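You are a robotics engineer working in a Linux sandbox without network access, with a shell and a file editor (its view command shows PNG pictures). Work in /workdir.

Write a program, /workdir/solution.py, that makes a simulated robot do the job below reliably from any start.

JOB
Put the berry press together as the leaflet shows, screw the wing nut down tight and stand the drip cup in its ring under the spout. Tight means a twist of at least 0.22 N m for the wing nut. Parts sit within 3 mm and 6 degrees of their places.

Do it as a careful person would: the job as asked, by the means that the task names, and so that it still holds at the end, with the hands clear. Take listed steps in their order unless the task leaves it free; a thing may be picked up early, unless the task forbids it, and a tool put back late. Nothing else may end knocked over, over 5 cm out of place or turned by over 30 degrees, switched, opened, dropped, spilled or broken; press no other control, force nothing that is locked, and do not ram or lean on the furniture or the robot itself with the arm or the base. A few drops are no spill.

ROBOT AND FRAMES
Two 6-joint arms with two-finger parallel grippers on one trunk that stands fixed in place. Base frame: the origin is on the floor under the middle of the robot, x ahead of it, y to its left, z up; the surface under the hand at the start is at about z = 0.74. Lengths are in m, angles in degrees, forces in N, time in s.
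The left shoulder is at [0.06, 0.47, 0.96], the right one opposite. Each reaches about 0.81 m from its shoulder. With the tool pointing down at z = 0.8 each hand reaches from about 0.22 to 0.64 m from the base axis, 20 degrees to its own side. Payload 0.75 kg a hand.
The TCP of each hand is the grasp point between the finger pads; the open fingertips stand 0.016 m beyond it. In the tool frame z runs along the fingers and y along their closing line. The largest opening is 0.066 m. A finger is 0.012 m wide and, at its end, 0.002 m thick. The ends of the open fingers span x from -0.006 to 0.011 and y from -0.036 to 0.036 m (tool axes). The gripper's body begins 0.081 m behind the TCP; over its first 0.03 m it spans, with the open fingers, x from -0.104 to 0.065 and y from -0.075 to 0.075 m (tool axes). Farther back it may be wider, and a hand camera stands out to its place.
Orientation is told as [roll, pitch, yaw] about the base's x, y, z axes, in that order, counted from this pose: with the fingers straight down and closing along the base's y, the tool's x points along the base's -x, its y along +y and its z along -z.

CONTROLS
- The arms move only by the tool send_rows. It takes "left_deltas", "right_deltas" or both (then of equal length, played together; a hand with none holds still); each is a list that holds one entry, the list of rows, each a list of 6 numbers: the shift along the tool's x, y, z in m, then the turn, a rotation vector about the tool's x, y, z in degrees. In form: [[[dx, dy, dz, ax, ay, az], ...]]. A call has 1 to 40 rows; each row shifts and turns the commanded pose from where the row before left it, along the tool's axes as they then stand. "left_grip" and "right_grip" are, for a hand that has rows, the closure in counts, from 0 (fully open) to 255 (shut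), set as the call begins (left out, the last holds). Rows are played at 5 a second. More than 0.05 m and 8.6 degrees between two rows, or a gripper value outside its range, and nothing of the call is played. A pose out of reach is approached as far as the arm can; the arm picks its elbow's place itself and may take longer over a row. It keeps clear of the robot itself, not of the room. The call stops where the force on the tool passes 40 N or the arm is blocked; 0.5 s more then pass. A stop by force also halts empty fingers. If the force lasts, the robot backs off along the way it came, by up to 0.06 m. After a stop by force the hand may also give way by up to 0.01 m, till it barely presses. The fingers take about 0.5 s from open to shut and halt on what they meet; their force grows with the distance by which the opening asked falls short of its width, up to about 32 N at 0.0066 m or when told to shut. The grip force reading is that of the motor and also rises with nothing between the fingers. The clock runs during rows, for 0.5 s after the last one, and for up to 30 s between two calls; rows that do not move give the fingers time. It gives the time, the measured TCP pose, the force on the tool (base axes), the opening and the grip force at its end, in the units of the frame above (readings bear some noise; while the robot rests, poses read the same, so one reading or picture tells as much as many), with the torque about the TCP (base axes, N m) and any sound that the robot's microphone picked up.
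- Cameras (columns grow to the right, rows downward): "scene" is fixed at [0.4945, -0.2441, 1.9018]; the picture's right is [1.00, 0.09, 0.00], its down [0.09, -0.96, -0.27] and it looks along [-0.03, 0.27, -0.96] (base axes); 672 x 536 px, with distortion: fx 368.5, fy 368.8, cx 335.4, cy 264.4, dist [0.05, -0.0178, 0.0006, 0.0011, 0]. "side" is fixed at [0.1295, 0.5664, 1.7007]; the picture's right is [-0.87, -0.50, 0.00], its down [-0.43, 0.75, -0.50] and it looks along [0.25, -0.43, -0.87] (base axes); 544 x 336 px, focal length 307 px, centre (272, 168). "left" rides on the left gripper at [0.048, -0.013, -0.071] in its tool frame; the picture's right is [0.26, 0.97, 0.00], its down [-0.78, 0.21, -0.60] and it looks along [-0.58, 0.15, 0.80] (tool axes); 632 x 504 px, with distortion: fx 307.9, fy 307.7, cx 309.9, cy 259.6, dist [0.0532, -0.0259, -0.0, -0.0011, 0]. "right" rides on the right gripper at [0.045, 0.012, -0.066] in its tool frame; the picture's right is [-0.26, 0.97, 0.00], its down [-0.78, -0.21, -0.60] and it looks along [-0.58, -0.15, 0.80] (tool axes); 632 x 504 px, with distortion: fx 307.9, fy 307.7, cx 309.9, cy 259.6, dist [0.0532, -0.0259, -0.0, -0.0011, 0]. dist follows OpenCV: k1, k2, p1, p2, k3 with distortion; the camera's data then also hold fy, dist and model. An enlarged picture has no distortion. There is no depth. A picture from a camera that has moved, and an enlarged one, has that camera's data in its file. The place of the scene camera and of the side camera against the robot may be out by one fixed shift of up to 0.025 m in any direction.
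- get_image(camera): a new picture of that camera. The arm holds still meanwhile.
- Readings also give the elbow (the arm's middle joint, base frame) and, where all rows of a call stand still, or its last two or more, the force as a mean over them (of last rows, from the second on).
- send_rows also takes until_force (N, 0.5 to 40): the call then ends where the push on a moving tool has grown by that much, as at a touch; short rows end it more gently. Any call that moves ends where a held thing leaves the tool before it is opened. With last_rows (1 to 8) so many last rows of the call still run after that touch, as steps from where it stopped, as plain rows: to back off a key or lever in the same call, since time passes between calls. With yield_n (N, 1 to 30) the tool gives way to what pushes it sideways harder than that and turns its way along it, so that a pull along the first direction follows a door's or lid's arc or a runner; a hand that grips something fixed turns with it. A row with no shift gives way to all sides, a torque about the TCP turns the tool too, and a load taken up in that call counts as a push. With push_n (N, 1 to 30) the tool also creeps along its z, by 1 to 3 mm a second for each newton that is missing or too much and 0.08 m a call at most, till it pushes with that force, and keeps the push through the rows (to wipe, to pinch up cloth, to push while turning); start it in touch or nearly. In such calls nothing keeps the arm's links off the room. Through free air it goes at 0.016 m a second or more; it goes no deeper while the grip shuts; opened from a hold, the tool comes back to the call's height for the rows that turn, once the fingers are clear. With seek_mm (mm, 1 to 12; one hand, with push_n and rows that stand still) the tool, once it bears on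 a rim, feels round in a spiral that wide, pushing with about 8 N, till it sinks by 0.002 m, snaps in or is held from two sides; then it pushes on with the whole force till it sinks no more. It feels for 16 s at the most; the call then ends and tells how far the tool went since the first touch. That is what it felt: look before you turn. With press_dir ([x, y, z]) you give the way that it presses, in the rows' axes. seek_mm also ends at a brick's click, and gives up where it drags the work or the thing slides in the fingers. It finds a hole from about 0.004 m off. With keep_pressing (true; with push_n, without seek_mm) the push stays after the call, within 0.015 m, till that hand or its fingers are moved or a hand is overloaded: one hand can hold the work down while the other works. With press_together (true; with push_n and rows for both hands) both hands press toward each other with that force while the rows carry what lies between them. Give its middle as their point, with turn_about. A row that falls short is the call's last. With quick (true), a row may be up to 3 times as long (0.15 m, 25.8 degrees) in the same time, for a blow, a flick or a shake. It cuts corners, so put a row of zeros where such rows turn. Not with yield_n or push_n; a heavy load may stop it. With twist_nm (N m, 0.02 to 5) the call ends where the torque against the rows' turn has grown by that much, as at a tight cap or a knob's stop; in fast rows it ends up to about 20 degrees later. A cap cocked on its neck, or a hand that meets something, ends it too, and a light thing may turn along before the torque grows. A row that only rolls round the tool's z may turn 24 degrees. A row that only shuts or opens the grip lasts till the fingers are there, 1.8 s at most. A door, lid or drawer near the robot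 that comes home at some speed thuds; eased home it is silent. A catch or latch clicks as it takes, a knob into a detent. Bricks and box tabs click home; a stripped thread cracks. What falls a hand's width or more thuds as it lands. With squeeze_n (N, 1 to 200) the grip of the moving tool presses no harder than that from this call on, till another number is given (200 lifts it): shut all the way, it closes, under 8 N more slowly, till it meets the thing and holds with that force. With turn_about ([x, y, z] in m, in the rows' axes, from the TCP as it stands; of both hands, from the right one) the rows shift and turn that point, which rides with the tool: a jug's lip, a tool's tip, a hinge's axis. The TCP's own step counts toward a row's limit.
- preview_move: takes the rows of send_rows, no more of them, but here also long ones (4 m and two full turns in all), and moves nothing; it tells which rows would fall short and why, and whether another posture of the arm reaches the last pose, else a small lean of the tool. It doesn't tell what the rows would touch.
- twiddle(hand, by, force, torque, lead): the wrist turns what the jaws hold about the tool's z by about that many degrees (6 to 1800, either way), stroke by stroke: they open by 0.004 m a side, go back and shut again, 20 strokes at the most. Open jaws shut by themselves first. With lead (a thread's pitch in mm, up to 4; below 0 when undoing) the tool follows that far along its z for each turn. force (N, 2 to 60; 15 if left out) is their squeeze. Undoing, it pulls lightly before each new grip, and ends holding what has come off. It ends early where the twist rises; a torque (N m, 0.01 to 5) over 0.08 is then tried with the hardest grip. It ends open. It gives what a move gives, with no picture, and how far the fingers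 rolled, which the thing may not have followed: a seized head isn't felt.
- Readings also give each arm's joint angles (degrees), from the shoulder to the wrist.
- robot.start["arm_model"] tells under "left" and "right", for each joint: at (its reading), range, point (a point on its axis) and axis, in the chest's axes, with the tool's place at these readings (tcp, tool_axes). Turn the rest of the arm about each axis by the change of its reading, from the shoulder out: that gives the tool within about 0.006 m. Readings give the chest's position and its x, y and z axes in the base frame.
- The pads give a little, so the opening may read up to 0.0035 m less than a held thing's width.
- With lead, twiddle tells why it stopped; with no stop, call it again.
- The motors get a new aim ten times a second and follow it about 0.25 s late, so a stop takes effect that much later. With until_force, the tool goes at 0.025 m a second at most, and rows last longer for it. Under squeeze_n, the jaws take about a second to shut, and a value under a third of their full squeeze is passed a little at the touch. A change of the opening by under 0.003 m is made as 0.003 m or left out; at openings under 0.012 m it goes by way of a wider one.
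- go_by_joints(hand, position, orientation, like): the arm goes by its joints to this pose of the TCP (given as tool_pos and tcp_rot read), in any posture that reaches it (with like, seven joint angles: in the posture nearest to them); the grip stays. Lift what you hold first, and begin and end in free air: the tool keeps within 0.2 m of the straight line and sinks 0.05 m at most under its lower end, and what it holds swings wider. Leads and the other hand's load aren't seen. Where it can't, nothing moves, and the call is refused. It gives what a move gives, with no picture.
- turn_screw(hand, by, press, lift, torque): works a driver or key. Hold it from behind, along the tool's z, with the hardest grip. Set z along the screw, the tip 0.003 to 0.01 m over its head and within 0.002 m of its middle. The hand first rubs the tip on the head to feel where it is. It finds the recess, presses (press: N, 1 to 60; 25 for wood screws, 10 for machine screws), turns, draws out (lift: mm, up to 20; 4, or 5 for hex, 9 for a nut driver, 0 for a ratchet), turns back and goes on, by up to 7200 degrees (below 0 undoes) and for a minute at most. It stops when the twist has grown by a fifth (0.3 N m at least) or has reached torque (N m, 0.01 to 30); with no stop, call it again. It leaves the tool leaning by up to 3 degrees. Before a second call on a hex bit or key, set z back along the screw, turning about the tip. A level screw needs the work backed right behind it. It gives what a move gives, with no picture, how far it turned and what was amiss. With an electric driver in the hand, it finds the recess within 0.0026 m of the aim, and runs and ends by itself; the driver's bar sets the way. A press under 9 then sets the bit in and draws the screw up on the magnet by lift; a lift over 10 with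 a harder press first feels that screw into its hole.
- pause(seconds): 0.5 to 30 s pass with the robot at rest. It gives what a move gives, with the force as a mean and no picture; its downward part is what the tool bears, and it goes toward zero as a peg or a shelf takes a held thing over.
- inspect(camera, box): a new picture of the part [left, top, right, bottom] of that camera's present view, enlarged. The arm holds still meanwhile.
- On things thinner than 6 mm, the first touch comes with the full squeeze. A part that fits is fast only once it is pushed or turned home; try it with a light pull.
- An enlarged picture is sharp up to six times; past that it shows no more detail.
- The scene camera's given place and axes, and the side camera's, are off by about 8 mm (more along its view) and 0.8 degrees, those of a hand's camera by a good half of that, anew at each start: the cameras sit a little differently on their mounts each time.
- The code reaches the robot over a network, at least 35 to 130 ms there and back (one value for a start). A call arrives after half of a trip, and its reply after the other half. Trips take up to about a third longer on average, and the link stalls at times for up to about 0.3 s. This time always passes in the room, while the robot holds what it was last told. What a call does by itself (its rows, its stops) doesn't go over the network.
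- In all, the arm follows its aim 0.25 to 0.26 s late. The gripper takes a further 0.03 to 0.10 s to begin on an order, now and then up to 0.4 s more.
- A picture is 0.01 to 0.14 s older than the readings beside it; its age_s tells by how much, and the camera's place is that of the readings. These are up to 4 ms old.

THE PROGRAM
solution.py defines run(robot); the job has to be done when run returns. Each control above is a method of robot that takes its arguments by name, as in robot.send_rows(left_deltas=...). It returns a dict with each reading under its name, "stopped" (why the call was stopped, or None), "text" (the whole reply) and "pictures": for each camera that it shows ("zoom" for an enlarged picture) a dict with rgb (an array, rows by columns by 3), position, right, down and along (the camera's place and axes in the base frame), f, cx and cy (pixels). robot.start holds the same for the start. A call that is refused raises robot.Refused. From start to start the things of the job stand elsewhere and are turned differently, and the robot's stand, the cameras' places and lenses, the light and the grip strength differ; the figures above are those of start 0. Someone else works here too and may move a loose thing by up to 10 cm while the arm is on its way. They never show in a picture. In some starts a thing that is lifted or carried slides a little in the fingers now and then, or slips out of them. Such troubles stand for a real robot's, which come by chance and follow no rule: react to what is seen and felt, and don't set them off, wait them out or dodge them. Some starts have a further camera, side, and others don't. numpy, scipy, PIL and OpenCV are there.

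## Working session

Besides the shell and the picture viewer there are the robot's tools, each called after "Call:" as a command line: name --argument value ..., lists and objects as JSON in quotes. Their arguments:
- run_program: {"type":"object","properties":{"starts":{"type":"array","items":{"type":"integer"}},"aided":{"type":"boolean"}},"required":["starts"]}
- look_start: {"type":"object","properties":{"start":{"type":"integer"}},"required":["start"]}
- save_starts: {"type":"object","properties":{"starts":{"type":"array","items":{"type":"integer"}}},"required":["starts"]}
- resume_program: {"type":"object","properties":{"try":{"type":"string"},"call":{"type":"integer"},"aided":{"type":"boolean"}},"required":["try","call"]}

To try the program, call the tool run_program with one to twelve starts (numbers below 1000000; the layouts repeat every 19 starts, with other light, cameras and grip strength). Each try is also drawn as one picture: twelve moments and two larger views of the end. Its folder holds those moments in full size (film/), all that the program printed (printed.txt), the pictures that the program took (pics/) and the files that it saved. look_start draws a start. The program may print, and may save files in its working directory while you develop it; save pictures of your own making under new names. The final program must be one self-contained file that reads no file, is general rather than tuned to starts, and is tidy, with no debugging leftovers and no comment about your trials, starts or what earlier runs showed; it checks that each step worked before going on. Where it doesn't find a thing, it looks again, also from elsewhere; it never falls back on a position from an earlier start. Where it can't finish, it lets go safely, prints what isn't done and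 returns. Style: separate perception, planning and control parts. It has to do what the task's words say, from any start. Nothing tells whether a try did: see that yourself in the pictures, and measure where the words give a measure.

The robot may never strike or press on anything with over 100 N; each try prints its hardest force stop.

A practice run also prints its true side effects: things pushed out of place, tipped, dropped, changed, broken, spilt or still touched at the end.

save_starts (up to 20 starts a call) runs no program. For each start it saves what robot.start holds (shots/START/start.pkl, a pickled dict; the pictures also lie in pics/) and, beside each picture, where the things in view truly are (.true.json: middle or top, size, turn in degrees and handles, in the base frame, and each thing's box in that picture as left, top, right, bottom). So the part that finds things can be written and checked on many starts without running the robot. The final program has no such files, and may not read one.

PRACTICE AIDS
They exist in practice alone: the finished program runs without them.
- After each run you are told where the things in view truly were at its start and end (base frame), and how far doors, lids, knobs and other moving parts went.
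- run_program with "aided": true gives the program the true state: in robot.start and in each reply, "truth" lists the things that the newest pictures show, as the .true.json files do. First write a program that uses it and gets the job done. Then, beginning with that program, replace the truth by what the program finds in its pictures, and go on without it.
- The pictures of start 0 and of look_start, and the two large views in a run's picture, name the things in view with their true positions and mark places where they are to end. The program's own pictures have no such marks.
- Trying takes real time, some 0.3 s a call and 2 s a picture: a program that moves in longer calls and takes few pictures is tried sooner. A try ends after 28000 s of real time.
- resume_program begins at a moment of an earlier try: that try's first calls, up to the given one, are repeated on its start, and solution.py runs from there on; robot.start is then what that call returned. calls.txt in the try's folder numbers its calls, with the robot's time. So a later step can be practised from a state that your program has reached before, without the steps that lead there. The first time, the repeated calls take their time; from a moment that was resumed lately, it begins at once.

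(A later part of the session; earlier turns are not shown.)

```bash
cd /workdir; cat src/50_arm*; cat dev/lg.sh; bash dev/lg.sh 038_start31 0 1000 'xxxxx' | tail -60
```

```text
# ======================================================================================
# Control: moving one arm
# ======================================================================================

class Arm:
    """Moves one arm along paths of true joint angles.

    The joints are soft and stick, so each motor is aimed a little ahead of its joint:
    by half its dead band toward where it is going, and by a learnt sag.
    """

    HALF_BAND = np.array([0.08, 0.75, 0.40, 0.25, 0.18, 0.22]) * DEG

    def __init__(self, robot, name):
        self.robot, self.name = robot, name
        self.kin = Kinematics(robot.start["arm_model"][name], robot.start["chest position"])
        self.calibration, self.limits = None, (self.kin.low + 1.7 * DEG, self.kin.high - 1.7 * DEG)
        self._note(robot.start)
        self.command, self.aim = self.read_pose, self.kin.solve(self.read_pose)
        self.camera = inverse(self.read_pose) @ camera_frame(robot.start["pictures"][name])
        self.sag, self.side, self.adrift = np.zeros(6), np.zeros(6), False
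        self.held, self.take, self.grasp = None, None, None

    def _note(self, reply):
        self.read_pose = tool_frame(reply[self.name + "_tool_pos"], reply[self.name + "_tcp_rot"])
        self.opening, self.force = reply[self.name + "_width"], np.array(reply[self.name + "_contact_force"])
        self.joint_readings = list(reply[self.name + "_joint angles"])

    @property
    def offsets(self):
        return np.zeros(6) if self.calibration is None else self.calibration.offsets[self.name]

    @property
    def q(self):
        fine = self.kin.solve(self.read_pose)
        return (self.kin.joints(self.joint_readings) if np.isnan(fine).any() else fine) + self.offsets

    @property
    def pose(self):
        return self.kin.forward(self.q)

    @property
    def aimed_q(self):
        return self.aim + self.offsets

    @property
    def aimed_pose(self):
        return self.kin.forward(self.aimed_q)

    @property
    def held_pose(self):
        return self.pose @ inverse(self.grasp)

    def _send(self, commands, rest, **options):
        rows = []
        for T in commands:
            step, self.command = inverse(self.command) @ T, T
            rows.append([*step[:3, 3].tolist(), *(turn_vector(step[:3, :3]) / DEG).tolist()])
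        rows += [[0.0] * 6] * rest
        for first in range(0, len(rows), 40):
            try:
                reply = self.robot.send_rows(**{self.name + "_deltas": [rows[first:first + 40]]}, **options)
            except self.robot.Refused as refusal:
                self._resync()
                raise Trouble(f"the {self.name} arm refused a move: {refusal}") from refusal
            self._note(reply)
            if reply["stopped"] or "out of reach" in reply["text"]:
                log("STOP", reply["text"][:400])  #D
                self._resync()
                raise Trouble(f"the {self.name} arm stopped: {reply['stopped'] or 'out of reach'}")

    def _resync(self):
        """Takes up the command from where the arm is, after it has not done what was sent."""
        self.command, self.aim = self.read_pose, self.q - self.offsets
        self.sag, self.side, self.adrift = np.zeros(6), np.zeros(6), True

    def anchor(self):
        """Makes the command exactly known again after a stop, by an absolute move on the spot in free air."""
        if self.adrift:
            angles = Rotation.from_matrix(self.command[:3, :3] @ TOOL_DOWN).as_euler("xyz", degrees=True)
            before = self.read_pose  #D
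            with contextlib.suppress(self.robot.Refused):
                self._note(self.robot.go_by_joints(hand=self.name, position=self.command[:3, 3].tolist(),
                                                   orientation=angles.tolist(), like=self.joint_readings))
                self.adrift = False
            log("anchor", rs(step_between(before, self.read_pose)), rs(step_between(self.command, self.read_pose)))  #D

    def follow(self, path, stride=30 * MM, free=True, rest=3):
        """Goes through a list of joint vectors, at most a stride for each row.

        In free air, unless folded up, the arm learns its sag from where it ends, and on a long way also shortly before.
        """
        path = np.asarray(path) - self.offsets
        if np.isnan(path).any():
            raise Trouble(f"the {self.name} arm cannot reach")
        rows = self._paced(self.aim, path, stride)
        if free and len(rows) * stride > 0.2:
            self._play(rows[:-3], free, rest)
            rows = self._paced(self.aim, rows[-3:], stride)
        self._play(rows, free, rest)

    def _play(self, rows, free, rest):
        commands, anchor = [], self.q - self.offsets if free else self.aim
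        for q in rows:
            going = np.abs(q - anchor) > 0.12 * DEG
            self.side, anchor = np.where(going, np.sign(q - anchor), self.side), np.where(going, q, anchor)
            commands.append(self.kin.forward(np.clip(q + self.sag + self.side * self.HALF_BAND, *self.limits)))
        self.aim = rows[-1]
        self._send(self._within_limits(commands), rest)
        if free:
            miss = self.aimed_q - self.q
            if np.linalg.norm(self.miss(self.aimed_pose, PAD)) > 14 * MM: log("  miss", self.name, r1(self.miss(self.aimed_pose, PAD)), r1(miss, 1 / DEG), r1(self.sag, 1 / DEG), r1(self.q, 1 / DEG, 0))  #D
            if np.linalg.norm(self.miss(self.aimed_pose, PAD)) > 55 * MM:
                self._resync()
                raise Trouble(f"the {self.name} arm did not get there")
            if self.kin.outreach(self.aim) > 0.18:
                self.sag = np.clip(self.sag + 0.7 * miss, -3.5 * DEG, 3.5 * DEG)

    def _paced(self, start, path, stride):
        """Joint vectors, one for each row, that start and end gently."""
        fine = [start]
        for q in path:
            count = int(np.abs(q - fine[-1]).max() / (3 * DEG)) + 1
            fine += list(np.linspace(fine[-1], q, count + 1)[1:])
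        fine = np.array(fine)
        places = np.array([self.kin.forward(q)[:3, 3] for q in fine])
        lengths = np.maximum(np.linalg.norm(np.diff(places, axis=0), axis=1),
                             np.abs(np.diff(fine, axis=0)).max(1) * 0.2) + 1e-9
        marks = np.r_[0, np.cumsum(lengths)]
        speeds = np.ones(math.ceil(marks[-1] / stride) + (marks[-1] > stride))
        speeds[[0, -1]] = 0.5
        wanted = np.cumsum(speeds) / speeds.sum() * marks[-1]
        return np.stack([np.interp(wanted, marks, joint) for joint in fine.T], 1)

    def _within_limits(self, commands):
        """Splits the steps that are longer than a row may be."""
        result = []
        for T in commands:
            last = result[-1] if result else self.command
            step = step_between(last, T)
            count = int(max(np.linalg.norm(step[:3]) / (48 * MM), np.linalg.norm(step[3:]) / (8.4 * DEG))) + 1
            result += [moved(last, step * (k + 1) / count) for k in range(count)]
        return result

    def straight(self, poses):
        """Whether the joints can follow a dense row of poses."""
        path = self.kin.solve(np.array(poses))
        return np.all(np.abs(np.diff(path, axis=0)) < 30 * DEG) and self.kin.margin(path[1:]).min() > -2 * DEG

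    def through(self, poses, stride=12 * MM, free=True, rest=3):
        """Goes on straight lines through the poses."""
        fine = [self.aimed_pose]
        for T in poses:
            fine += between(fine[-1], T, 8 * MM)
        if not self.straight(fine):
            raise Trouble(f"the {self.name} arm cannot reach")
        self.follow(self.kin.solve(np.array(fine[1:])), stride, free, rest)

    def miss(self, T, point):
        """How far a point that rides with the tool is from where it would be at pose T."""
        return apply(self.pose, point) - apply(T, point)

    def friction(self):
        """Feels in free air what the joints add to the force reading: its mean, and its swing with the way of moving."""
        start, forces = self.aimed_pose, []
        outward = unit((start[:3, 3] - self.kin.shoulder) * [1, 1, 0])
        for distance in (-12, 3, 9, -5, -11):
            self.through([shifted(start, distance * MM * outward)], free=False)
            forces.append(self.force)
        log("friction", r1(forces, 1))  #D
        return np.mean(forces[1:], axis=0), (np.sum(forces[3:], axis=0) - np.sum(forces[1:3], axis=0)) / 4

    def is_caught(self):
        """Whether something holds the hand well off its aim."""
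        return np.linalg.norm(self.miss(self.aimed_pose, PAD)) > 8 * MM and np.linalg.norm(self.force) > 15

    def has_part(self):
        return self.held is not None and self.opening > max(self.take.width - 5 * MM, 0.5 * MM)

    def holding_at(self, seat, height=0.0):
        """The tool's pose that holds the part at a height over a seat."""
        return shifted(seat, height * Z) @ self.grasp

    def height_over(self, seat):
        return self.held_pose[2, 3] - seat[2, 3]

    def lower(self, seat, bottom, stride=4 * MM):
        """Lowers the held part step by step toward a height over a seat, till something bears it.

        Returns the height that it has reached.
        """
        aimed, unloaded = (self.aimed_pose @ inverse(self.grasp) - seat)[2, 3], self.force[2]
        for height in np.linspace(aimed, bottom, max(1, math.ceil((aimed - bottom) / stride)) + 1)[1:]:
            before = self.height_over(seat)
            self.through([self.holding_at(seat, height)], stride / 2, free=False)
            lag, load = self.height_over(seat) - height, self.force[2] - unloaded
            stalled = before - self.height_over(seat) < 0.3 * stride
            log("   lower", r1([height, lag]), round(load, 1))  #D
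            if lag > 11 * MM or stalled and (lag > 6 * MM or lag > 2.5 * MM and load > 6):
                break
        return self.height_over(seat)

    def set_opening(self, opening):
        counts = int(np.clip(round(255 * (1 - opening / FULL_OPENING)), 0, 255))
        self._send([], 3, **{self.name + "_grip": counts})

    def close(self, width, force=200):
        """Shuts the fingers on a part, the last millimetres gently."""
        self.set_opening(width + 4 * MM)
        self._send([], 7, squeeze_n=force, **{self.name + "_grip": 255})

    def release(self, hold):
        """Opens the fingers and withdraws them the way that a hold has room for."""
        self.held = None
        self.set_opening(hold.opening)
        self.through([shifted(self.aimed_pose, APPROACH * hold.room)], free=False)
# lg.sh run from to : log lines between calls
awk -v a=${2:-0} -v b=${3:-99999} '{c=$2; gsub(/[c\]]/,"",c); if ($1 !~ /^\[[0-9]/) c=last; last=c; if (c+0>=a && c+0<=b) print}' /workdir/runs/$1*/log.txt | grep -vE "${4:-creep}" | sed -e 's/^\[[0-9]* /[/' -e 's/ None$//' | cut -c1-${W:-190}
left_tool_pos: [0.6226, 0.4146, 0.9905]
left_tcp_rot: [-3.7, -16.1, 13.4]
left_contact_force: [-2.5, 1.1, -1.2]
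left_wrist_torque: [0.07, -0.01, -0.01]
left_width: 0.0
left_gripper_force: 12.0
left_joint angles: [6.3, 31.9, 0.0, 58.4, -1.9, 73.4, 19.3]
left_elbow: [0.2679, 0.4472, 1.1829]
right_tool_pos: [0.2485, -0.598, 1.307]
right_tcp_rot: [4.2, -38.5, -35.1]
right_contact_force: 
[c95] TROUBLE the left arm stopped: stopped in row 7 (left hand): the held thing left the tool; the commanded pose is now the measured one
[c98] anchor [2.9, -2.3, -2.5]mm [0.1, 1.1, -0.1]deg [0.3, -0.2, -0.8]mm [-0.1, -0.0, -0.2]deg
[c115] follow 0.91 [-0.1, 0.1, 0.0]mm [0.0, -0.0, 0.0]deg
[c115] survey [('stave', 0.7)] 16
[c115] recovered [[597.6, 426.0, 757.7]]
[c115] ===== at[60,43]:l 0.2 w12z10 t12 o34 > hoop:l 0.3 w12z10 t20 o27
[c117]   miss left [-4.3, -5.2, -14.2] [1.1, -1.7, 0.0, -1.5, -0.4, 1.1] [-1.0, 0.7, -0.4, 1.1, 0.2, -0.6] [-2.0, 20.0, 102.0, 2.0, 45.0, 154.0]
[c119] see hoop 0.82 0.39 [4.6, -4.8, 4.5]mm [-1.8, -0.1, 0.0]deg
[c122] chain at[60,42]:l 1.0 w12z10 t12 sk-13 o40 > hoop:l 0.3 w12z10 t20 o27
[c125] see hoop 0.9 0.39 [0.1, 0.4, 0.8]mm [0.6, -0.0, 0.4]deg
[c128] at part [0.8, 1.5, -0.3]
[c130] closed [11.8, 12.0]
[c136] held 0.78 0.76 [-72.6, 0.2, 41.1]mm [0.2, -67.3, -0.5]deg [0.13, 0.06, 0.35]
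[c136] TROUBLE the hoop hangs down in the fingers
[c139] STOP time_s: 318.7
left_tool_pos: [0.5577, 0.4295, 0.8992]
left_tcp_rot: [1.2, 17.1, 171.0]
left_contact_force: [-0.8, 0.3, 1.9]
left_wrist_torque: [0.01, -0.11, 0.02]
left_width: 0.0118
left_gripper_force: 14.8
left_joint angles: [3.5, 22.2, 0.0, 92.5, 3.8, 48.4, 172.2]
left_elbow: [0.2279, 0.4601, 1.2151]
right_tool_pos: [0.2484, -0.5979, 1.3071]
right_tcp_rot: [4.2, -38.5, -35.1]
right_contact_force
[c139] Traceback (most recent call last):
  File "solution.py", line 2836, in run
    job.recover(False); log('recovered',[r1(p.middle) for p in job.world.loose(HOOP)])
    ~~~~~~~~~~~^^^^^^^
  File "solution.py", line 2676, in recover
    self.lay_back(arm)
    ~~~~~~~~~~~~~^^^^^
  File "solution.py", line 2435, in lay_back
    arm.through(onward or [first], 8 * MM, free=False)
    ~~~~~~~~~~~^^^^^^^^^^^^^^^^^^^^^^^^^^^^^^^^^^^^^^^
  File "solution.py", line 2210, in through
    self.follow(self.kin.solve(np.array(fine[1:])), stride, free, rest)
    ~~~~~~~~~~~^^^^^^^^^^^^^^^^^^^^^^^^^^^^^^^^^^^^^^^^^^^^^^^^^^^^^^^^
  File "solution.py", line 2153, in follow
    self._play(rows, free, rest)
    ~~~~~~~~~~^^^^^^^^^^^^^^^^^^
  File "solution.py", line 2162, in _play
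    self._send(self._within_limits(commands), rest)
    ~~~~~~~~~~^^^^^^^^^^^^^^^^^^^^^^^^^^^^^^^^^^^^^
  File "solution.py", line 2123, in _send
    raise Trouble(f"the {self.name} arm stopped: {reply['stopped'] or 'out of reach'}")
<run_path>.Trouble: the left arm stopped: stopped in row 31 (left hand): the force on the tool passed its limit at 48 N (the readings are from after the stop); the commanded pose is now the 
```

```bash
cd /workdir; for r in 038_start31 038_start43; do echo == $r; grep -vE "^(left_|right_|chest)" runs/$r/log.txt | cut -c1-200 | grep -A200 "=====" | grep -vE "File|~~|\^\^|^    " | head -70; done; cat src/20_models*; cat src/38_eyes*
```

```text
== 038_start31
[72 c43] ===== at[57,44]:l 0.3 w12z9 t-7 o34 > hoop:l 0.2 w12z9 t-10 o27
[79 c48] see hoop 0.76 0.44 [4.0, -7.5, 5.6]mm [3.6, -6.7, 1.7]deg
[79 c48] chain at[57,43]:l 0.3 w12z9 t-8 o34 > hoop:l 0.2 w12z9 t-5 o27
[81 c51] see hoop 0.73 0.46 [0.3, -0.5, -0.4]mm [0.9, 1.2, 0.5]deg
[83 c54] at part [0.7, -1.1, 0.4]
[84 c56] closed [12.2, 12.0]
[87 c58] held 0.76 0.76 [-8.9, -0.5, 35.5]mm [-0.8, -22.5, -1.1]deg [0.19, 0.09, 0.27]
[87 c58] TROUBLE the hoop hangs down in the fingers
[106 c81] follow 0.91 [-0.1, 0.1, 0.0]mm [0.0, -0.0, 0.0]deg
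[129 c81] survey [('stave', 0.69)] 16
[129 c81] recovered [[572.7, 433.6, 759.5]]
[129 c81] ===== at[57,43]:l 0.3 w12z9 t-9 o34 > hoop:l 0.2 w12z9 t-10 o27
[137 c84] see hoop 0.78 0.45 [4.3, -7.6, 5.5]mm [3.6, -6.1, 1.7]deg
[138 c84] chain at[58,43]:l 0.3 w12z9 t-9 o34 > hoop:l 0.2 w12z9 t-5 o27
[140 c87] see hoop 0.76 0.44 [0.4, -0.2, -0.5]mm [0.5, 0.5, -0.6]deg
[141 c90] at part [-1.5, -1.4, -0.3]
[144 c92] closed [12.2, 12.0]
[148 c95] STOP time_s: 214.8
[148 c95] TROUBLE the left arm stopped: stopped in row 7 (left hand): the held thing left the tool; the commanded pose is now the measured one
[151 c98] anchor [2.9, -2.3, -2.5]mm [0.1, 1.1, -0.1]deg [0.3, -0.2, -0.8]mm [-0.1, -0.0, -0.2]deg
[161 c115] follow 0.91 [-0.1, 0.1, 0.0]mm [0.0, -0.0, 0.0]deg
[183 c115] survey [('stave', 0.7)] 16
[183 c115] recovered [[597.6, 426.0, 757.7]]
[183 c115] ===== at[60,43]:l 0.2 w12z10 t12 o34 > hoop:l 0.3 w12z10 t20 o27
[190 c117]   miss left [-4.3, -5.2, -14.2] [1.1, -1.7, 0.0, -1.5, -0.4, 1.1] [-1.0, 0.7, -0.4, 1.1, 0.2, -0.6] [-2.0, 20.0, 102.0, 2.0, 45.0, 154.0]
[192 c119] see hoop 0.82 0.39 [4.6, -4.8, 4.5]mm [-1.8, -0.1, 0.0]deg
[198 c122] chain at[60,42]:l 1.0 w12z10 t12 sk-13 o40 > hoop:l 0.3 w12z10 t20 o27
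[200 c125] see hoop 0.9 0.39 [0.1, 0.4, 0.8]mm [0.6, -0.0, 0.4]deg
[201 c128] at part [0.8, 1.5, -0.3]
[204 c130] closed [11.8, 12.0]
[214 c136] held 0.78 0.76 [-72.6, 0.2, 41.1]mm [0.2, -67.3, -0.5]deg [0.13, 0.06, 0.35]
[214 c136] TROUBLE the hoop hangs down in the fingers
[225 c139] STOP time_s: 318.7
[225 c139] Traceback (most recent call last):
<run_path>.Trouble: the left arm stopped: stopped in row 31 (left hand): the force on the tool passed its limit at 48 N (the readings are from after the stop); the commanded pose is now the measured o

== 038_start43
[66 c37] ===== at[55,59]:l 0.1 w12z9 t3 o34 > hoop:l 0.2 w12z9 t5 o27
[74 c42] see hoop 0.91 0.37 [-2.8, 6.6, -0.9]mm [-1.7, -0.3, 0.6]deg
[74 c42] chain at[55,60]:l 0.1 w12z9 t-4 o34 > hoop:l 0.2 w12z9 t5 o27
[76 c45] see hoop 0.92 0.4 [-0.5, 0.1, -0.9]mm [-1.1, -0.4, 0.5]deg
[78 c48] at part [-0.4, -0.9, 0.7]
[79 c50] closed [12.0, 12.0]
[82 c52] held 0.71 0.71 [-11.2, -0.1, 30.5]mm [-0.8, -22.5, -0.4]deg [0.15, 0.19, 0.29]
[82 c52] TROUBLE the hoop hangs down in the fingers
[98 c71] follow 0.83 [0.0, 0.0, 0.0]mm [0.0, 0.0, 0.0]deg
[122 c71] survey [('stave', 0.69)] 15
[122 c71] recovered [[553.0, 588.4, 762.3]]
[122 c71] ===== at[55,59]:l 0.1 w12z9 t2 o34 > hoop:l 0.2 w12z9 t5 o27
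[132 c74] see hoop 0.92 0.37 [-2.9, 7.0, -2.2]mm [-1.6, -0.6, 0.4]deg
[132 c74] chain at[55,60]:l 0.1 w12z9 t-4 o34 > hoop:l 0.2 w12z9 t5 o27
[133 c77] see hoop 0.92 0.39 [-0.4, 0.3, -0.5]mm [-1.0, -0.1, 0.6]deg
[135 c80] at part [0.5, -0.1, -1.3]
[138 c82] closed [12.0, 12.0]
[147 c87]   miss left [4.4, -0.2, 15.6] [-0.1, 1.4, 1.0, -0.3, 0.0, 0.1] [-0.2, -0.1, 0.5, 0.3, -0.3, -0.2] [-21.0, 11.0, 89.0, -5.0, 76.0, -110.0]
[151 c88] held 0.69 0.69 [-87.2, 3.0, 55.0]mm [-2.4, -86.2, 1.9]deg [0.14, 0.11, 0.36]
[151 c88] TROUBLE the hoop hangs down in the fingers
[157 c89]   miss left [-2.0, -1.9, -23.4] [-0.0, -2.2, -0.4, 0.5, -0.3, 0.3] [-0.2, 0.9, 1.1, 0.2, -0.3, -0.2] [15.0, 44.0, 41.0, -5.0, 96.0, 140.0]
[161 c91] STOP time_s: 238.8
[161 c91] Traceback (most recent call last):
<run_path>.Trouble: the left arm stopped: stopped in row 29 (left hand): the force on the tool passed its limit at 52 N (the readings are from after the stop); the commanded pose is now the measured o

# ======================================================================================
# Models of the press, its parts and the gripper (sizes in mm, as the cameras see them)
# ======================================================================================

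# The press frame lies on the table under the spindle, with x toward the spout.
POCKET_RADIUS, POCKET_TOP, DISH_FLOOR = 55 * MM, 88.3 * MM, 74 * MM
SPINDLE_TOP, RING_X, RING_FLOOR = 206.4 * MM, 132.8 * MM, 19.5 * MM
THREAD_START, STACK_TOP, PITCH = 198 * MM, 186 * MM, 2 * MM  # the way of the nut
SHOULDER = 60 * MM  # the height on a stave at which the hoop rests


def press_shape():
    red = [tube(85.5, 89.6, 79.3, 93)] + [box((88, 111.3), ys, (72.1, 85.8)) for ys in ((11.2, 13.8), (-13.8, -11.2))]
    for k in range(8):
        red += [box(xs, ys, (73, 88.3), k * math.pi / 4)
                for xs, ys in (((44.65, 47.75), (-19.3, 19.3)), ((62.25, 65.35), (-19.3, 19.3)),
                               ((47.75, 62.25), (16.2, 19.3)), ((47.75, 62.25), (-19.3, -16.2)))]
    steel = [tube(0, 7.9, 119, 204), tube(0, 6.5, 202, 206.4), tube(28.1, 31.6, 17.8, 22.8, 132.8)]
    hidden = [tube(0, 85.5, 70, 74), tube(0, 8, 74, 120), box((80, 111), (-11, 11), (71, 73))]

    def keep(p):
        at_spout = (p[:, 0] > 80) & (p[:, 0] < 91) & (np.abs(p[:, 1]) < 16)
        return ~at_spout & (np.abs(p[:, 2] - 119) > 1) & (np.abs(p[:, 2] - 204) > 0.1)

    return Shape({"red": red, "steel": steel, "wood": [box((-104.1, 178.8), (-104, 104), (0, 17.8))], None: hidden},
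                 4 * MM, keep)


PRESS = press_shape()
PRESS_BULK = Shape({None: [box((-104, 179), (-104, 104), (0, 18)), tube(0, 66, 18, 70), tube(0, 89, 68, 74),
                           tube(85, 90, 70, 93), tube(44.5, 68, 70, 88), box((85, 112), (-14, 14), (70, 86)),
                           tube(0, 8, 70, 206), tube(28, 31.6, 18, 23, 132.8)]})
RACK = Shape({"tray": [box((-127.5, 127.5), (-160.7, 160.7), (0, 8))]
              + [box((-75.3, 75.3), (y - 4, y + 4), (8, 18)) for y in (43.7, 113.5)]
              + [box((x - 20.6, x + 20.6), (y - 11.8, y + 11.8), (8, 20))
                 for x in (-93.4, -31.1, 31.1, 93.4) for y in (-55.7, -125.9)]}, 6 * MM)
TRAY = Shape({"tray": [box((-124.7, 124.7), (-160.9, 160.9), (0, 8))], None: [tube(0, 13, 8, 16, 87, 5)]}, 6 * MM)
LEAFLET = Shape({"paper": [Block(np.array([(x, y + back, z) for x in (-210, 210) for y, z in ((0, 1), (150, 261))
                                           for back in (0, 4)]) * MM)],
                 None: [box((-210, 210), (4, 190), (0, 3))]}, 8 * MM, lambda p: p[:, 2] < 130)


def stave_shape():
    def block(*levels):
        return Block(np.array([(x * a, y * b, z) for a, b, z in levels for x in (-1, 1) for y in (-1, 1)]) * MM)
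    return Shape({"wood": [block((6, 15, 0), (7, 16, 1.1), (7, 16, 60)),
                           block((3.05, 16, 59), (3.05, 16, 75), (1.05, 14, 78))]}, 2 * MM)


def barred(colour, ring, xs, half_width, zs):
    """A ring with two opposite bars along x."""
    bars = [box(np.multiply(xs, side), (-half_width, half_width), zs) for side in (-1, 1)]
    return Shape({colour: [ring] + bars}, 2.5 * MM)


def circle(radius, z, count=12):
    angles = np.linspace(0, 2 * math.pi, count, endpoint=False)
    return np.c_[radius * np.cos(angles), radius * np.sin(angles), np.full(count, z)]


class Kind:
    """A sort of part. Its frame lies in the middle of its foot, with z up as it is built in.

    pinches lists where the finger pads may take it: (point in mm, closing direction in
    degrees or None for any, width in mm, extra cost). bore is the radius in mm of the hole at its
    top, by which it can be dragged. fold is its symmetry about z, 0 if round. leans are the ways
    in which it may lie.
    """

    def __init__(self, name, count, fold, shape, pinches, bore=0.0, leans=()):
        self.name, self.count, self.fold, self.shape, self.pinches = name, count, fold, shape, pinches
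        self.turns = np.array([upright((0, 0, 0), yaw * DEG) for yaw in range(0, 360, 180 if fold else 15)])
        self.postures = [[turn(Z * yaw * DEG) for yaw in (range(0, 180, 12) if fold else [0])]]
        self.postures += [[turn(Z * yaw * DEG) @ turn(lean * DEG) for yaw in range(0, 360, 12)] for lean in leans]
        self.height = shape.corners[:, 2].max()
        self.hooks = circle((bore - 5) * MM, self.height, 12 if bore else 0)
        self.radius = np.hypot(*shape.corners[:, :2].T).max()
        self.colour = shape.colours[0]
        self.points = np.vstack([shape.corners] + [solid.edges(9 * MM)[:, :3] for solid in shape.solids])


SIEVE = Kind("sieve disc", 1, 0, Shape({"steel": [tube(0, 42, 2.9, 3), tube(8.4, 13, 2.95, 22)]}, 2.5 * MM),
             [((0, 0, 15), None, 26, 0)], 8.4)
STAVE = Kind("stave", 8, 2, stave_shape(),
             [((0, 0, 52), 0, 14, 0), ((0, 0, 36), 0, 14, 0.3), ((0, 0, 72), 0, 6, 0.6), ((0, 0, 12), 0, 14, 1.5),
              ((0, 0, 50), 90, 32, 1.0), ((0, 0, 32), 90, 32, 1.3), ((0, 0, 12), 90, 32, 1.8), ((0, 0, 68), 90, 32, 2.0)],
             leans=(90 * Y, 70 * Y, 50 * Y, 90 * X, 68 * X))
HOOP = Kind("hoop", 1, 2, barred("steel", tube(60.8, 64.5, 0, 13.6), (63, 87.7), 5.8, (1, 12.8)),
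            [((x, 0, 8), 90, 12, 0) for x in (77, -77)]
            + [(turn(Z * yaw * DEG) @ (62.6, 0, 8), yaw, 3.7, 2.0) for yaw in (45, 90, 135, 225, 270, 315)])
LUGS = Shape({"steel": HOOP.shape.solids[1:]}, 2.5 * MM, lambda p: np.abs(p[:, 0]) > 66)
PLATE = Kind("press plate", 1, 0, Shape({"wood": [tube(0, 44, 0, 14), tube(8.5, 17, 13, 60)]}, 2.5 * MM),
             [((0, 0, 50), None, 34, 0)], 8.5)
SPACER = Kind("spacer block", 2, 0, Shape({"brown": [tube(9, 25, 0, 11)]}, 2 * MM), [((0, 0, 8.5), None, 50, 0)], 9)
WASHER = Kind("thrust washer", 1, 0, Shape({"brass": [tube(8.8, 18, 0, 8)]}, 2 * MM), [((0, 0, 7), None, 36, 0)], 8.8)
NUT = Kind("wing nut", 1, 2, barred("black", tube(8.4, 16, 0, 24), (14, 45), 5.1, (7.7, 22.5)),
           [((0, 0, 15), 90 + askew, 32, (askew / 50) ** 2) for askew in (0, 15, -15, 30, -30, 42, -42)]
           + [((x, 0, 15), 90, 10.2, 1.0) for x in (33, -33)], 8.4)
CUP = Kind("drip cup", 1, 0, Shape({"pale": [tube(23.8, 27, 1.8, 33.5), tube(0, 25, 0, 3)]}, 2.5 * MM),
           [((0, 0, 24), None, 54, 0), ((25.4, 0, 29), 0, 3.2, 5.0)])
KINDS = (SIEVE, STAVE, HOOP, PLATE, SPACER, WASHER, NUT, CUP)

# The gripper, in the tool frame. PAD is the middle of the patch that holds a part.
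PAD, FINGERTIP = np.array([3.5, 0, 9]) * MM, np.array([3.6, 0, 16]) * MM
FULL_OPENING, FOREARM_RADIUS = 66 * MM, 38 * MM
BULGES = np.array([(53, 0, -82), (-104, 0, -116), (0, 66, -88), (0, -66, -88)]) * MM


def finger_blocks(opening, side):
    """The wedge at the end of a finger and the thick part behind it."""
    def block(*levels):
        return Block(np.array([(x, side * (opening / MM / 2 + y), z) for xs, ys, z in levels
                               for x in xs for y in ys]) * MM)
    knee = ((-19.9, 18.9), (5.1, 24.5), -36)
    return block(((-1.2, 8.5), (0, 1.7), 16), knee), block(knee, ((-27, 29), (6, 26.5), -44), ((-27, 29), (7, 26.5), -74))


@functools.lru_cache(maxsize=64)
def fingers(opening_mm):
    """Both fingers at an opening, for finding them in a picture and for what they hide."""
    wedges, stems = zip(*(finger_blocks(opening_mm * MM, side) for side in (-1, 1)))
    return Shape({"black": list(wedges), None: list(stems)}, 1.5 * MM, lambda p: p[:, 2] > -22)


@functools.lru_cache(maxsize=256)
def hand_balls(opening_mm):
    """Balls that stand for the whole hand in clearance checks: middles and radii."""
    def lattice(xs, ys, zs, radius):
        return [(*point, radius) for point in itertools.product(xs, ys, zs)]

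    balls = []
    for z in (16, 12, 7, 1, -6, -14, -23, -33, -44, -56, -68):
        x0, x1, y0, y1 = (np.interp(-z, (-16, 36, 46, 74), values) for values in
                          ((-1.2, -19.9, -27, -27), (8.5, 18.9, 28, 28), (0, 5.1, 6, 7), (1.7, 24.5, 26, 26)))
        radius = (16 - z) * 0.05
        ys = np.linspace(y0 + radius / 2, y1 - radius / 2, 2 if z > -10 else 3) + opening_mm / 2
        balls += lattice(np.linspace(x0 + radius / 2, x1 - radius / 2, 3 if z > -10 else 5), [*ys, *-ys], [z], radius)
    balls += lattice((-11, 11), np.linspace(-66, 66, 10), (-88,), 18)
    balls += lattice((-22, 22), (-12, 12), (-100, -122), 20)
    balls += lattice((34, 53), (-12, 12), (-82,), 17)
    balls += lattice((-58, -78, -98), (-12, 12), (-122,), 26)
    balls += lattice((0,), (0,), (-150, -175, -200), 42)
    balls = np.array(balls) * MM
    return balls[:, :3], balls[:, 3]
class Eyes:
    """Takes pictures and keeps the world up to date."""

    def __init__(self, robot):
        self.robot, self.world = robot, None
        self.tints = {hand: white_point(robot.start["pictures"][hand]["rgb"]) for hand in HANDS}
        self.scene_used, self.blind = None, {}

    def overhead(self):
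        """A sharp view of the whole table, joined from enlarged pictures of the scene camera."""
        wide = self.robot.get_image(camera="scene")["pictures"]["scene"]
        whole = View(wide, 1)
        pixels = whole.project(np.array(list(itertools.product((0.18, 0.84), (-0.8, 0.8), (TABLE_Z, TABLE_Z + 0.08)))))
        full = np.array([whole.width, whole.height])
        size = full // 3.5
        low, high = np.clip(pixels.min(0), 0, full - size), np.clip(pixels.max(0), size, full)
        counts = np.ceil((high - low - 8) / (size - 8)).astype(int)
        corners = itertools.product(*(np.linspace(low[k], high[k] - size[k], counts[k]) for k in range(2)))
        tiles = [self.robot.inspect(camera="scene", box=[int(value) for value in (*corner, *(corner + size))])
                 ["pictures"]["zoom"] for corner in np.floor(list(corners))]
        picture = overhead_picture(wide, tiles)
        return View(picture, white_point(picture["rgb"][250:750, 400:1700]))

    def survey(self, wanted=None):
        """Finds the press and the fixtures at first, and every time the parts that are not yet in place.

        If no part of a wanted kind is plain to see, one of an odd colour or a doubtful one will do.
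        """
        view = self.overhead()
        if self.world is None:
            pictures = [picture for name, picture in self.robot.start["pictures"].items() if name != "scene"]
            calibration = find_press(view, [View(picture, white_point(picture["rgb"])) for picture in pictures])
            if calibration is None:
                raise Trouble("the press is not to be seen")
            self.world = World(calibration)
        if not self.world.fixtures:
            find_fixtures(view, self.world)
        view.T = self.world.calibration.scene
        self.world.parts = [part for part in self.world.parts if part.placed]
        if self.scene_used is not None:
            self.follow_press(view)
        detect_all(view, self.world)
        for look, least in ((view, 0.5), (view.lenient(), 0.58), (view, 0.42)):
            if wanted is not None and not self.world.loose(wanted):
                detect(look, self.world, wanted, lying=True, least=least)
        if self.scene_used is None:
            self.world.note_extent()
            self.world.note_extent(bare_table(view, self.world))
        self.scene_used = view.T
        log("survey", [(part.kind.name[:6], round(float(part.merit), 2)) for part in self.world.parts if not part.placed and part.merit < 0.7], len(self.world.parts))  #D
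        snap("survey", view, [(item.shape, item.T) for item in self.world.fixtures + self.world.parts])  #D

    def search(self, arm, kind):
        """Looks for a kind of part with a hand's camera."""
        view = self.hand_view(arm)
        view.usable = ~self.blind[arm.name]
        for look in (view, view.lenient()):
            if not self.world.loose(kind):
                detect(look, self.world, kind, lying=True, least=0.6)
        snap("search", view, [(item.shape, item.T) for item in self.world.loose(kind)])  #D

    def follow_press(self, view):
        """Finds the press again in an overhead view, as it may have been pushed."""
        T, others = self.world.press, self.world.sights([self.world.press_item])
        poses = [T @ upright((0, 0, 0), yaw * DEG) for yaw in range(-15, 16, 3)]
        cov = spread((10 * MM, 10 * MM, 0.1 * MM), (0.02 * DEG, 0.02 * DEG, 5 * DEG))
        for _, start in slide_search(view, PRESS, poses, 45 * MM, resolution=400)[:1]:
            fit = refine(view, PRESS, T, cov, others, start, reach=10)
            step = step_between(T, fit.T)
            log("follow", round(fit.quality, 2), rs(step))  #D
            if fit.quality > 0.55 and (np.linalg.norm(step[:3]) > 2 * MM or abs(step[5]) > 1 * DEG):
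                self.world.move_press(fit.T)

    def settle_survey(self):
        """Moves what the survey found by what has since been learnt of the scene camera's place."""
        change = self.world.calibration.scene @ inverse(self.scene_used)
        for item in self.world.fixtures + self.world.parts:
            shift = apply(change, item.T[:3, 3]) - item.T[:3, 3]
            item.T = moved(item.T, np.r_[shift[:2], 0, 0, 0, heading(change)])
        self.world.extent = apply(change, np.insert(self.world.extent, 2, TABLE_Z, axis=1))[:, :2]

    def hand_view(self, arm):
        picture = self.robot.get_image(camera=arm.name)["pictures"][arm.name]
        DBG["pic"] = picture  #D
        return View(picture, exposed_white(picture["rgb"], self.tints[arm.name]), arm.pose @ arm.camera)

    def hiding(self, arm, without=()):
        """What may hide something from a hand's camera."""
        own = [(fingers(round(arm.opening / MM)), arm.pose)]
        if arm.held is not None and arm.held not in without:
            own.append((arm.held.shape, arm.held_pose))
        return own + self.world.sights([*without, arm.held])

    def learn_mount(self, arm, views):
        """Corrects the place of a hand's camera by the outline of the open fingers, which are dark in all views."""
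        level = np.clip(np.max([view.rgb.mean(2) for view in views], axis=0), 0.33, 0.75) - 0.25
        self.blind[arm.name] = cv2.dilate(np.uint8(level < 0.2), np.ones((9, 9))) > 0
        view = copy.copy(views[0])
        view.rgb, view.T = np.dstack([level] * 3), arm.camera
        cov = spread_about(np.eye(4), view.eye, spread((5 * MM, 5 * MM, 8 * MM), 0.5 * DEG, view.T[:3, :3]))
        shape, fit = fingers(round(arm.opening / MM)), Fit(np.eye(4), cov)
        for reach in (30, 30, 12):
            fit = refine(view, shape, np.eye(4), cov, start=fit.T, reach=reach)
        log("mount", arm.name, round(fit.quality, 2), rs(step_between(np.eye(4), fit.T)))  #D
        if fit.quality > 0.6:
            arm.camera = inverse(fit.T) @ arm.camera

    def see_press(self, arm, view, radius=0.0):
        """The press as it appears to this arm now."""
        T, others = self.world.press, self.hiding(arm, [self.world.press_item])
        cov, start = self.world.calibration.doubt(arm, T), T
        if radius:
            for _, start in slide_search(view, PRESS, [T], radius, others, resolution=400):
                start = refine(view, PRESS, T, cov, others, start, reach=25).T
        fit = refine(view, PRESS, T, cov, others, start)
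        log("press", round(fit.quality, 2), round(fit.seen, 2), rs(step_between(T, fit.T)), r1(fit.sigma()[:3], d=2))  #D
        return fit

    def calibrate(self, arm, view):
        """Learns the arm's errors from a look at the press."""
        view.T = arm.pose @ arm.camera
        fit = self.see_press(arm, view, 45 * MM)
        snap("calibrate", view, [(PRESS, fit.T)], self.hiding(arm, [self.world.press_item]))  #D
        if fit.quality > 0.5:
            self.world.calibration.learn(arm, fit, self.world.press)
        return fit.quality > 0.5

    def see_item(self, arm, view, item, hops=9):
        """The best fit of a thing on the table near where it is thought to be."""
        others, fits = self.hiding(arm, [item]), []
        shift, lean, radius = (1.5 * MM, 2 * DEG, 6 * MM) if item.fresh else (4 * MM, 6 * DEG, 26 * MM)
        for guess in [self.world.levelled(item.kind, item.T)] + ([] if item.fresh else self.other_leans(item)):
            slope = 0.4 * DEG + min(lean, 0.5 * angle_between(guess[:3, 2], Z))
            own = spread_about(guess, apply(guess, item.shape.middle), spread(shift, (slope, slope, 4 * DEG)))
            cov = self.world.calibration.doubt(arm, guess, own)
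            for _, start in slide_search(view, item.shape, [guess], radius, others, resolution=600):
                fits.append(thorough_fit(view, item.shape, guess, cov, others, start, 6 * MM * view.scale(item.middle), hops))
        return best_of(fits, Fit(item.T, None))

    def other_leans(self, item):
        """Poses that the scene camera can hardly tell from the one it gave."""
        up, eye = item.T[:3, 2], self.world.calibration.scene[:3, 3]
        lean = angle_between(up, Z)
        if item.kind is None or lean < 8 * DEG:
            return []
        leans = np.array([45, 60, 75, 90]) * DEG if lean > 30 * DEG else [0.0]
        return [self.world.rest(item.kind, turned_about(item.T, item.middle, unit(np.cross(Z, up)) * (other - lean)), eye)
                for other in leans]

    def see_part(self, arm, part, neighbours=False):
        """Measures a loose part from close by, and if asked the things round it."""
        view = self.hand_view(arm)
        keep("part", raw=view.raw, pic={k:x for k,x in DBG['pic'].items() if k!='rgb'}, VT=view.T, tint=self.tints[arm.name], opening=arm.opening, pose=arm.pose, T=part.T, kind=part.kind.name, truth=DBG["truth"]) if DBG.get("keep") else 0  #D
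        fit = self.see_item(arm, view, part)
        log("see", part.kind.name, round(fit.quality, 2), round(fit.seen, 2), rs(step_between(part.T, fit.T)))  #D
        snap(f"see {fit.quality:.2f}", view, [(part.shape, fit.T)], self.hiding(arm, [part]))  #D
        if fit.merit < 0.42:
            self.world.letdowns.append(part)
            raise Trouble(f"the {part.kind.name} is not where it was")
        part.T, part.fresh = fit.T, True
        for item in self.world.fixtures + self.world.parts if neighbours else ():
            if item is not part and not item.placed and item.distance(part.middle[None])[0] < 90 * MM:
                fit = self.see_item(arm, view, item, hops=1)
                if fit.quality > 0.6 and fit.seen > (0.5 if item.kind else 0.2):
                    item.T = fit.T

    def see_held(self, arm, view):
        """Measures how the part sits in the fingers, where it may have swivelled; tells whether it can be made out."""
        part, T, pad = arm.held, arm.held_pose, apply(arm.pose, PAD)
        others = self.hiding(arm, [part])
        view = view.lenient() if part.kind is HOOP else view  # The hoop mirrors the colours round it.

        def fitted(guess, shift, swing, handicap, hops=12):
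            own = spread((shift, 0.7 * MM, shift), (1.5 * DEG, swing, 1.5 * DEG), arm.pose[:3, :3])
            fit = thorough_fit(view, part.shape, guess, spread_about(guess, pad, own), others, hops=hops)
            fit.merit -= handicap
            return fit

        fit = best_of([fitted(T, 1.5 * MM, 2 * DEG, 0.0), fitted(T, 5 * MM, 9 * DEG, 0.05)])
        if fit.quality < 0.5:
            guesses = [turned_about(T, pad, arm.pose[:3, 1] * angle * DEG) for angle in range(-96, 97, 8)]
            far = best_of([fitted(guess, 4 * MM, 4 * DEG, 0.0, 1) for guess in guesses])
            fit = best_of([fit, fitted(far.T, 3 * MM, 3 * DEG, 0.12)])
        log("held", round(fit.quality, 2), round(fit.support, 2), rs(step_between(inverse(arm.grasp), inverse(arm.pose) @ fit.T)), r1(fit.sigma()[:3], d=2))  #D
        if fit.quality > 0.45:
            arm.grasp = inverse(fit.T) @ arm.pose
        return fit.quality > 0.45

    def see_nut(self, arm, nut):
        """The wing nut on the spindle and the press, as they appear to this arm. The nut may have turned and sunk."""
        view = self.hand_view(arm)
        press, others = self.see_press(arm, view).T, self.hiding(arm, [nut])
        height = (inverse(self.world.press) @ nut.T)[2, 3]
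        poses = [press @ upright((0, 0, height), yaw * DEG) for yaw in range(0, 180, 5)]
        cov, fits = spread((1.2 * MM, 1.2 * MM, 4 * MM), (1 * DEG, 1 * DEG, 5 * DEG)), []
        for _, start in slide_search(view, nut.shape, poses, 4 * MM, others, resolution=900)[:3]:
            fits.append(thorough_fit(view, nut.shape, frame(poses[0][:3, 3], start[:3, :3]), cov, others, start, hops=6))
        fit = best_of(fits, Fit(nut.T, cov))
        log("nut", round(fit.quality, 2), round(fit.seen, 2), rs(step_between(np.eye(4), inverse(press) @ fit.T)), round(heading(fit.T) / DEG, 1), r1(fit.sigma()[:3], d=2), true_of(NUT, nut.middle))  #D
        snap(f"nut {fit.quality:.2f}", view, [(PRESS, press), (nut.shape, fit.T)], self.hiding(arm, [nut, self.world.press_item]))  #D
        keep("nut", raw=view.raw, pic={k:x for k,x in DBG['pic'].items() if k!='rgb'}, VT=view.T, tint=self.tints[arm.name], opening=arm.opening, pose=arm.pose, T=nut.T, press=press, truth=DBG["truth"]) if DBG.get("keep") else 0  #D
        if fit.merit < 0.4:
            raise Trouble("the wing nut is not to be seen on the spindle")
        nut.T = self.world.press @ inverse(press) @ fit.T
        return fit.T

    def sits(self, arm, part):
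        """Whether a part that has been built in is seen in its place."""
        view = self.hand_view(arm)
        press = self.see_press(arm, view)
        seat = press.T @ inverse(self.world.press) @ part.T
        cov = spread(2 * MM, 4 * DEG) if part.kind is CUP else spread(0.8 * MM, 1 * DEG)
        fit = thorough_fit(view, part.shape, seat, cov, self.hiding(arm, [part]), hops=3)
        step = step_between(seat, fit.T)
        log("seated", round(fit.quality, 2), round(fit.support, 2), round(fit.seen, 2), rs(step))  #D
        check_truth(None, part, "seated")  #D
        snap(f"seated {fit.quality:.2f}", view, [(PRESS, press.T), (part.shape, fit.T)], self.hiding(arm, [part, self.world.press_item]))  #D
        return (fit.quality > 0.45 and np.linalg.norm(step[:2]) < 3.5 * MM and abs(step[2]) < 4 * MM
                and np.linalg.norm(step[3:]) < 4 * DEG)
```

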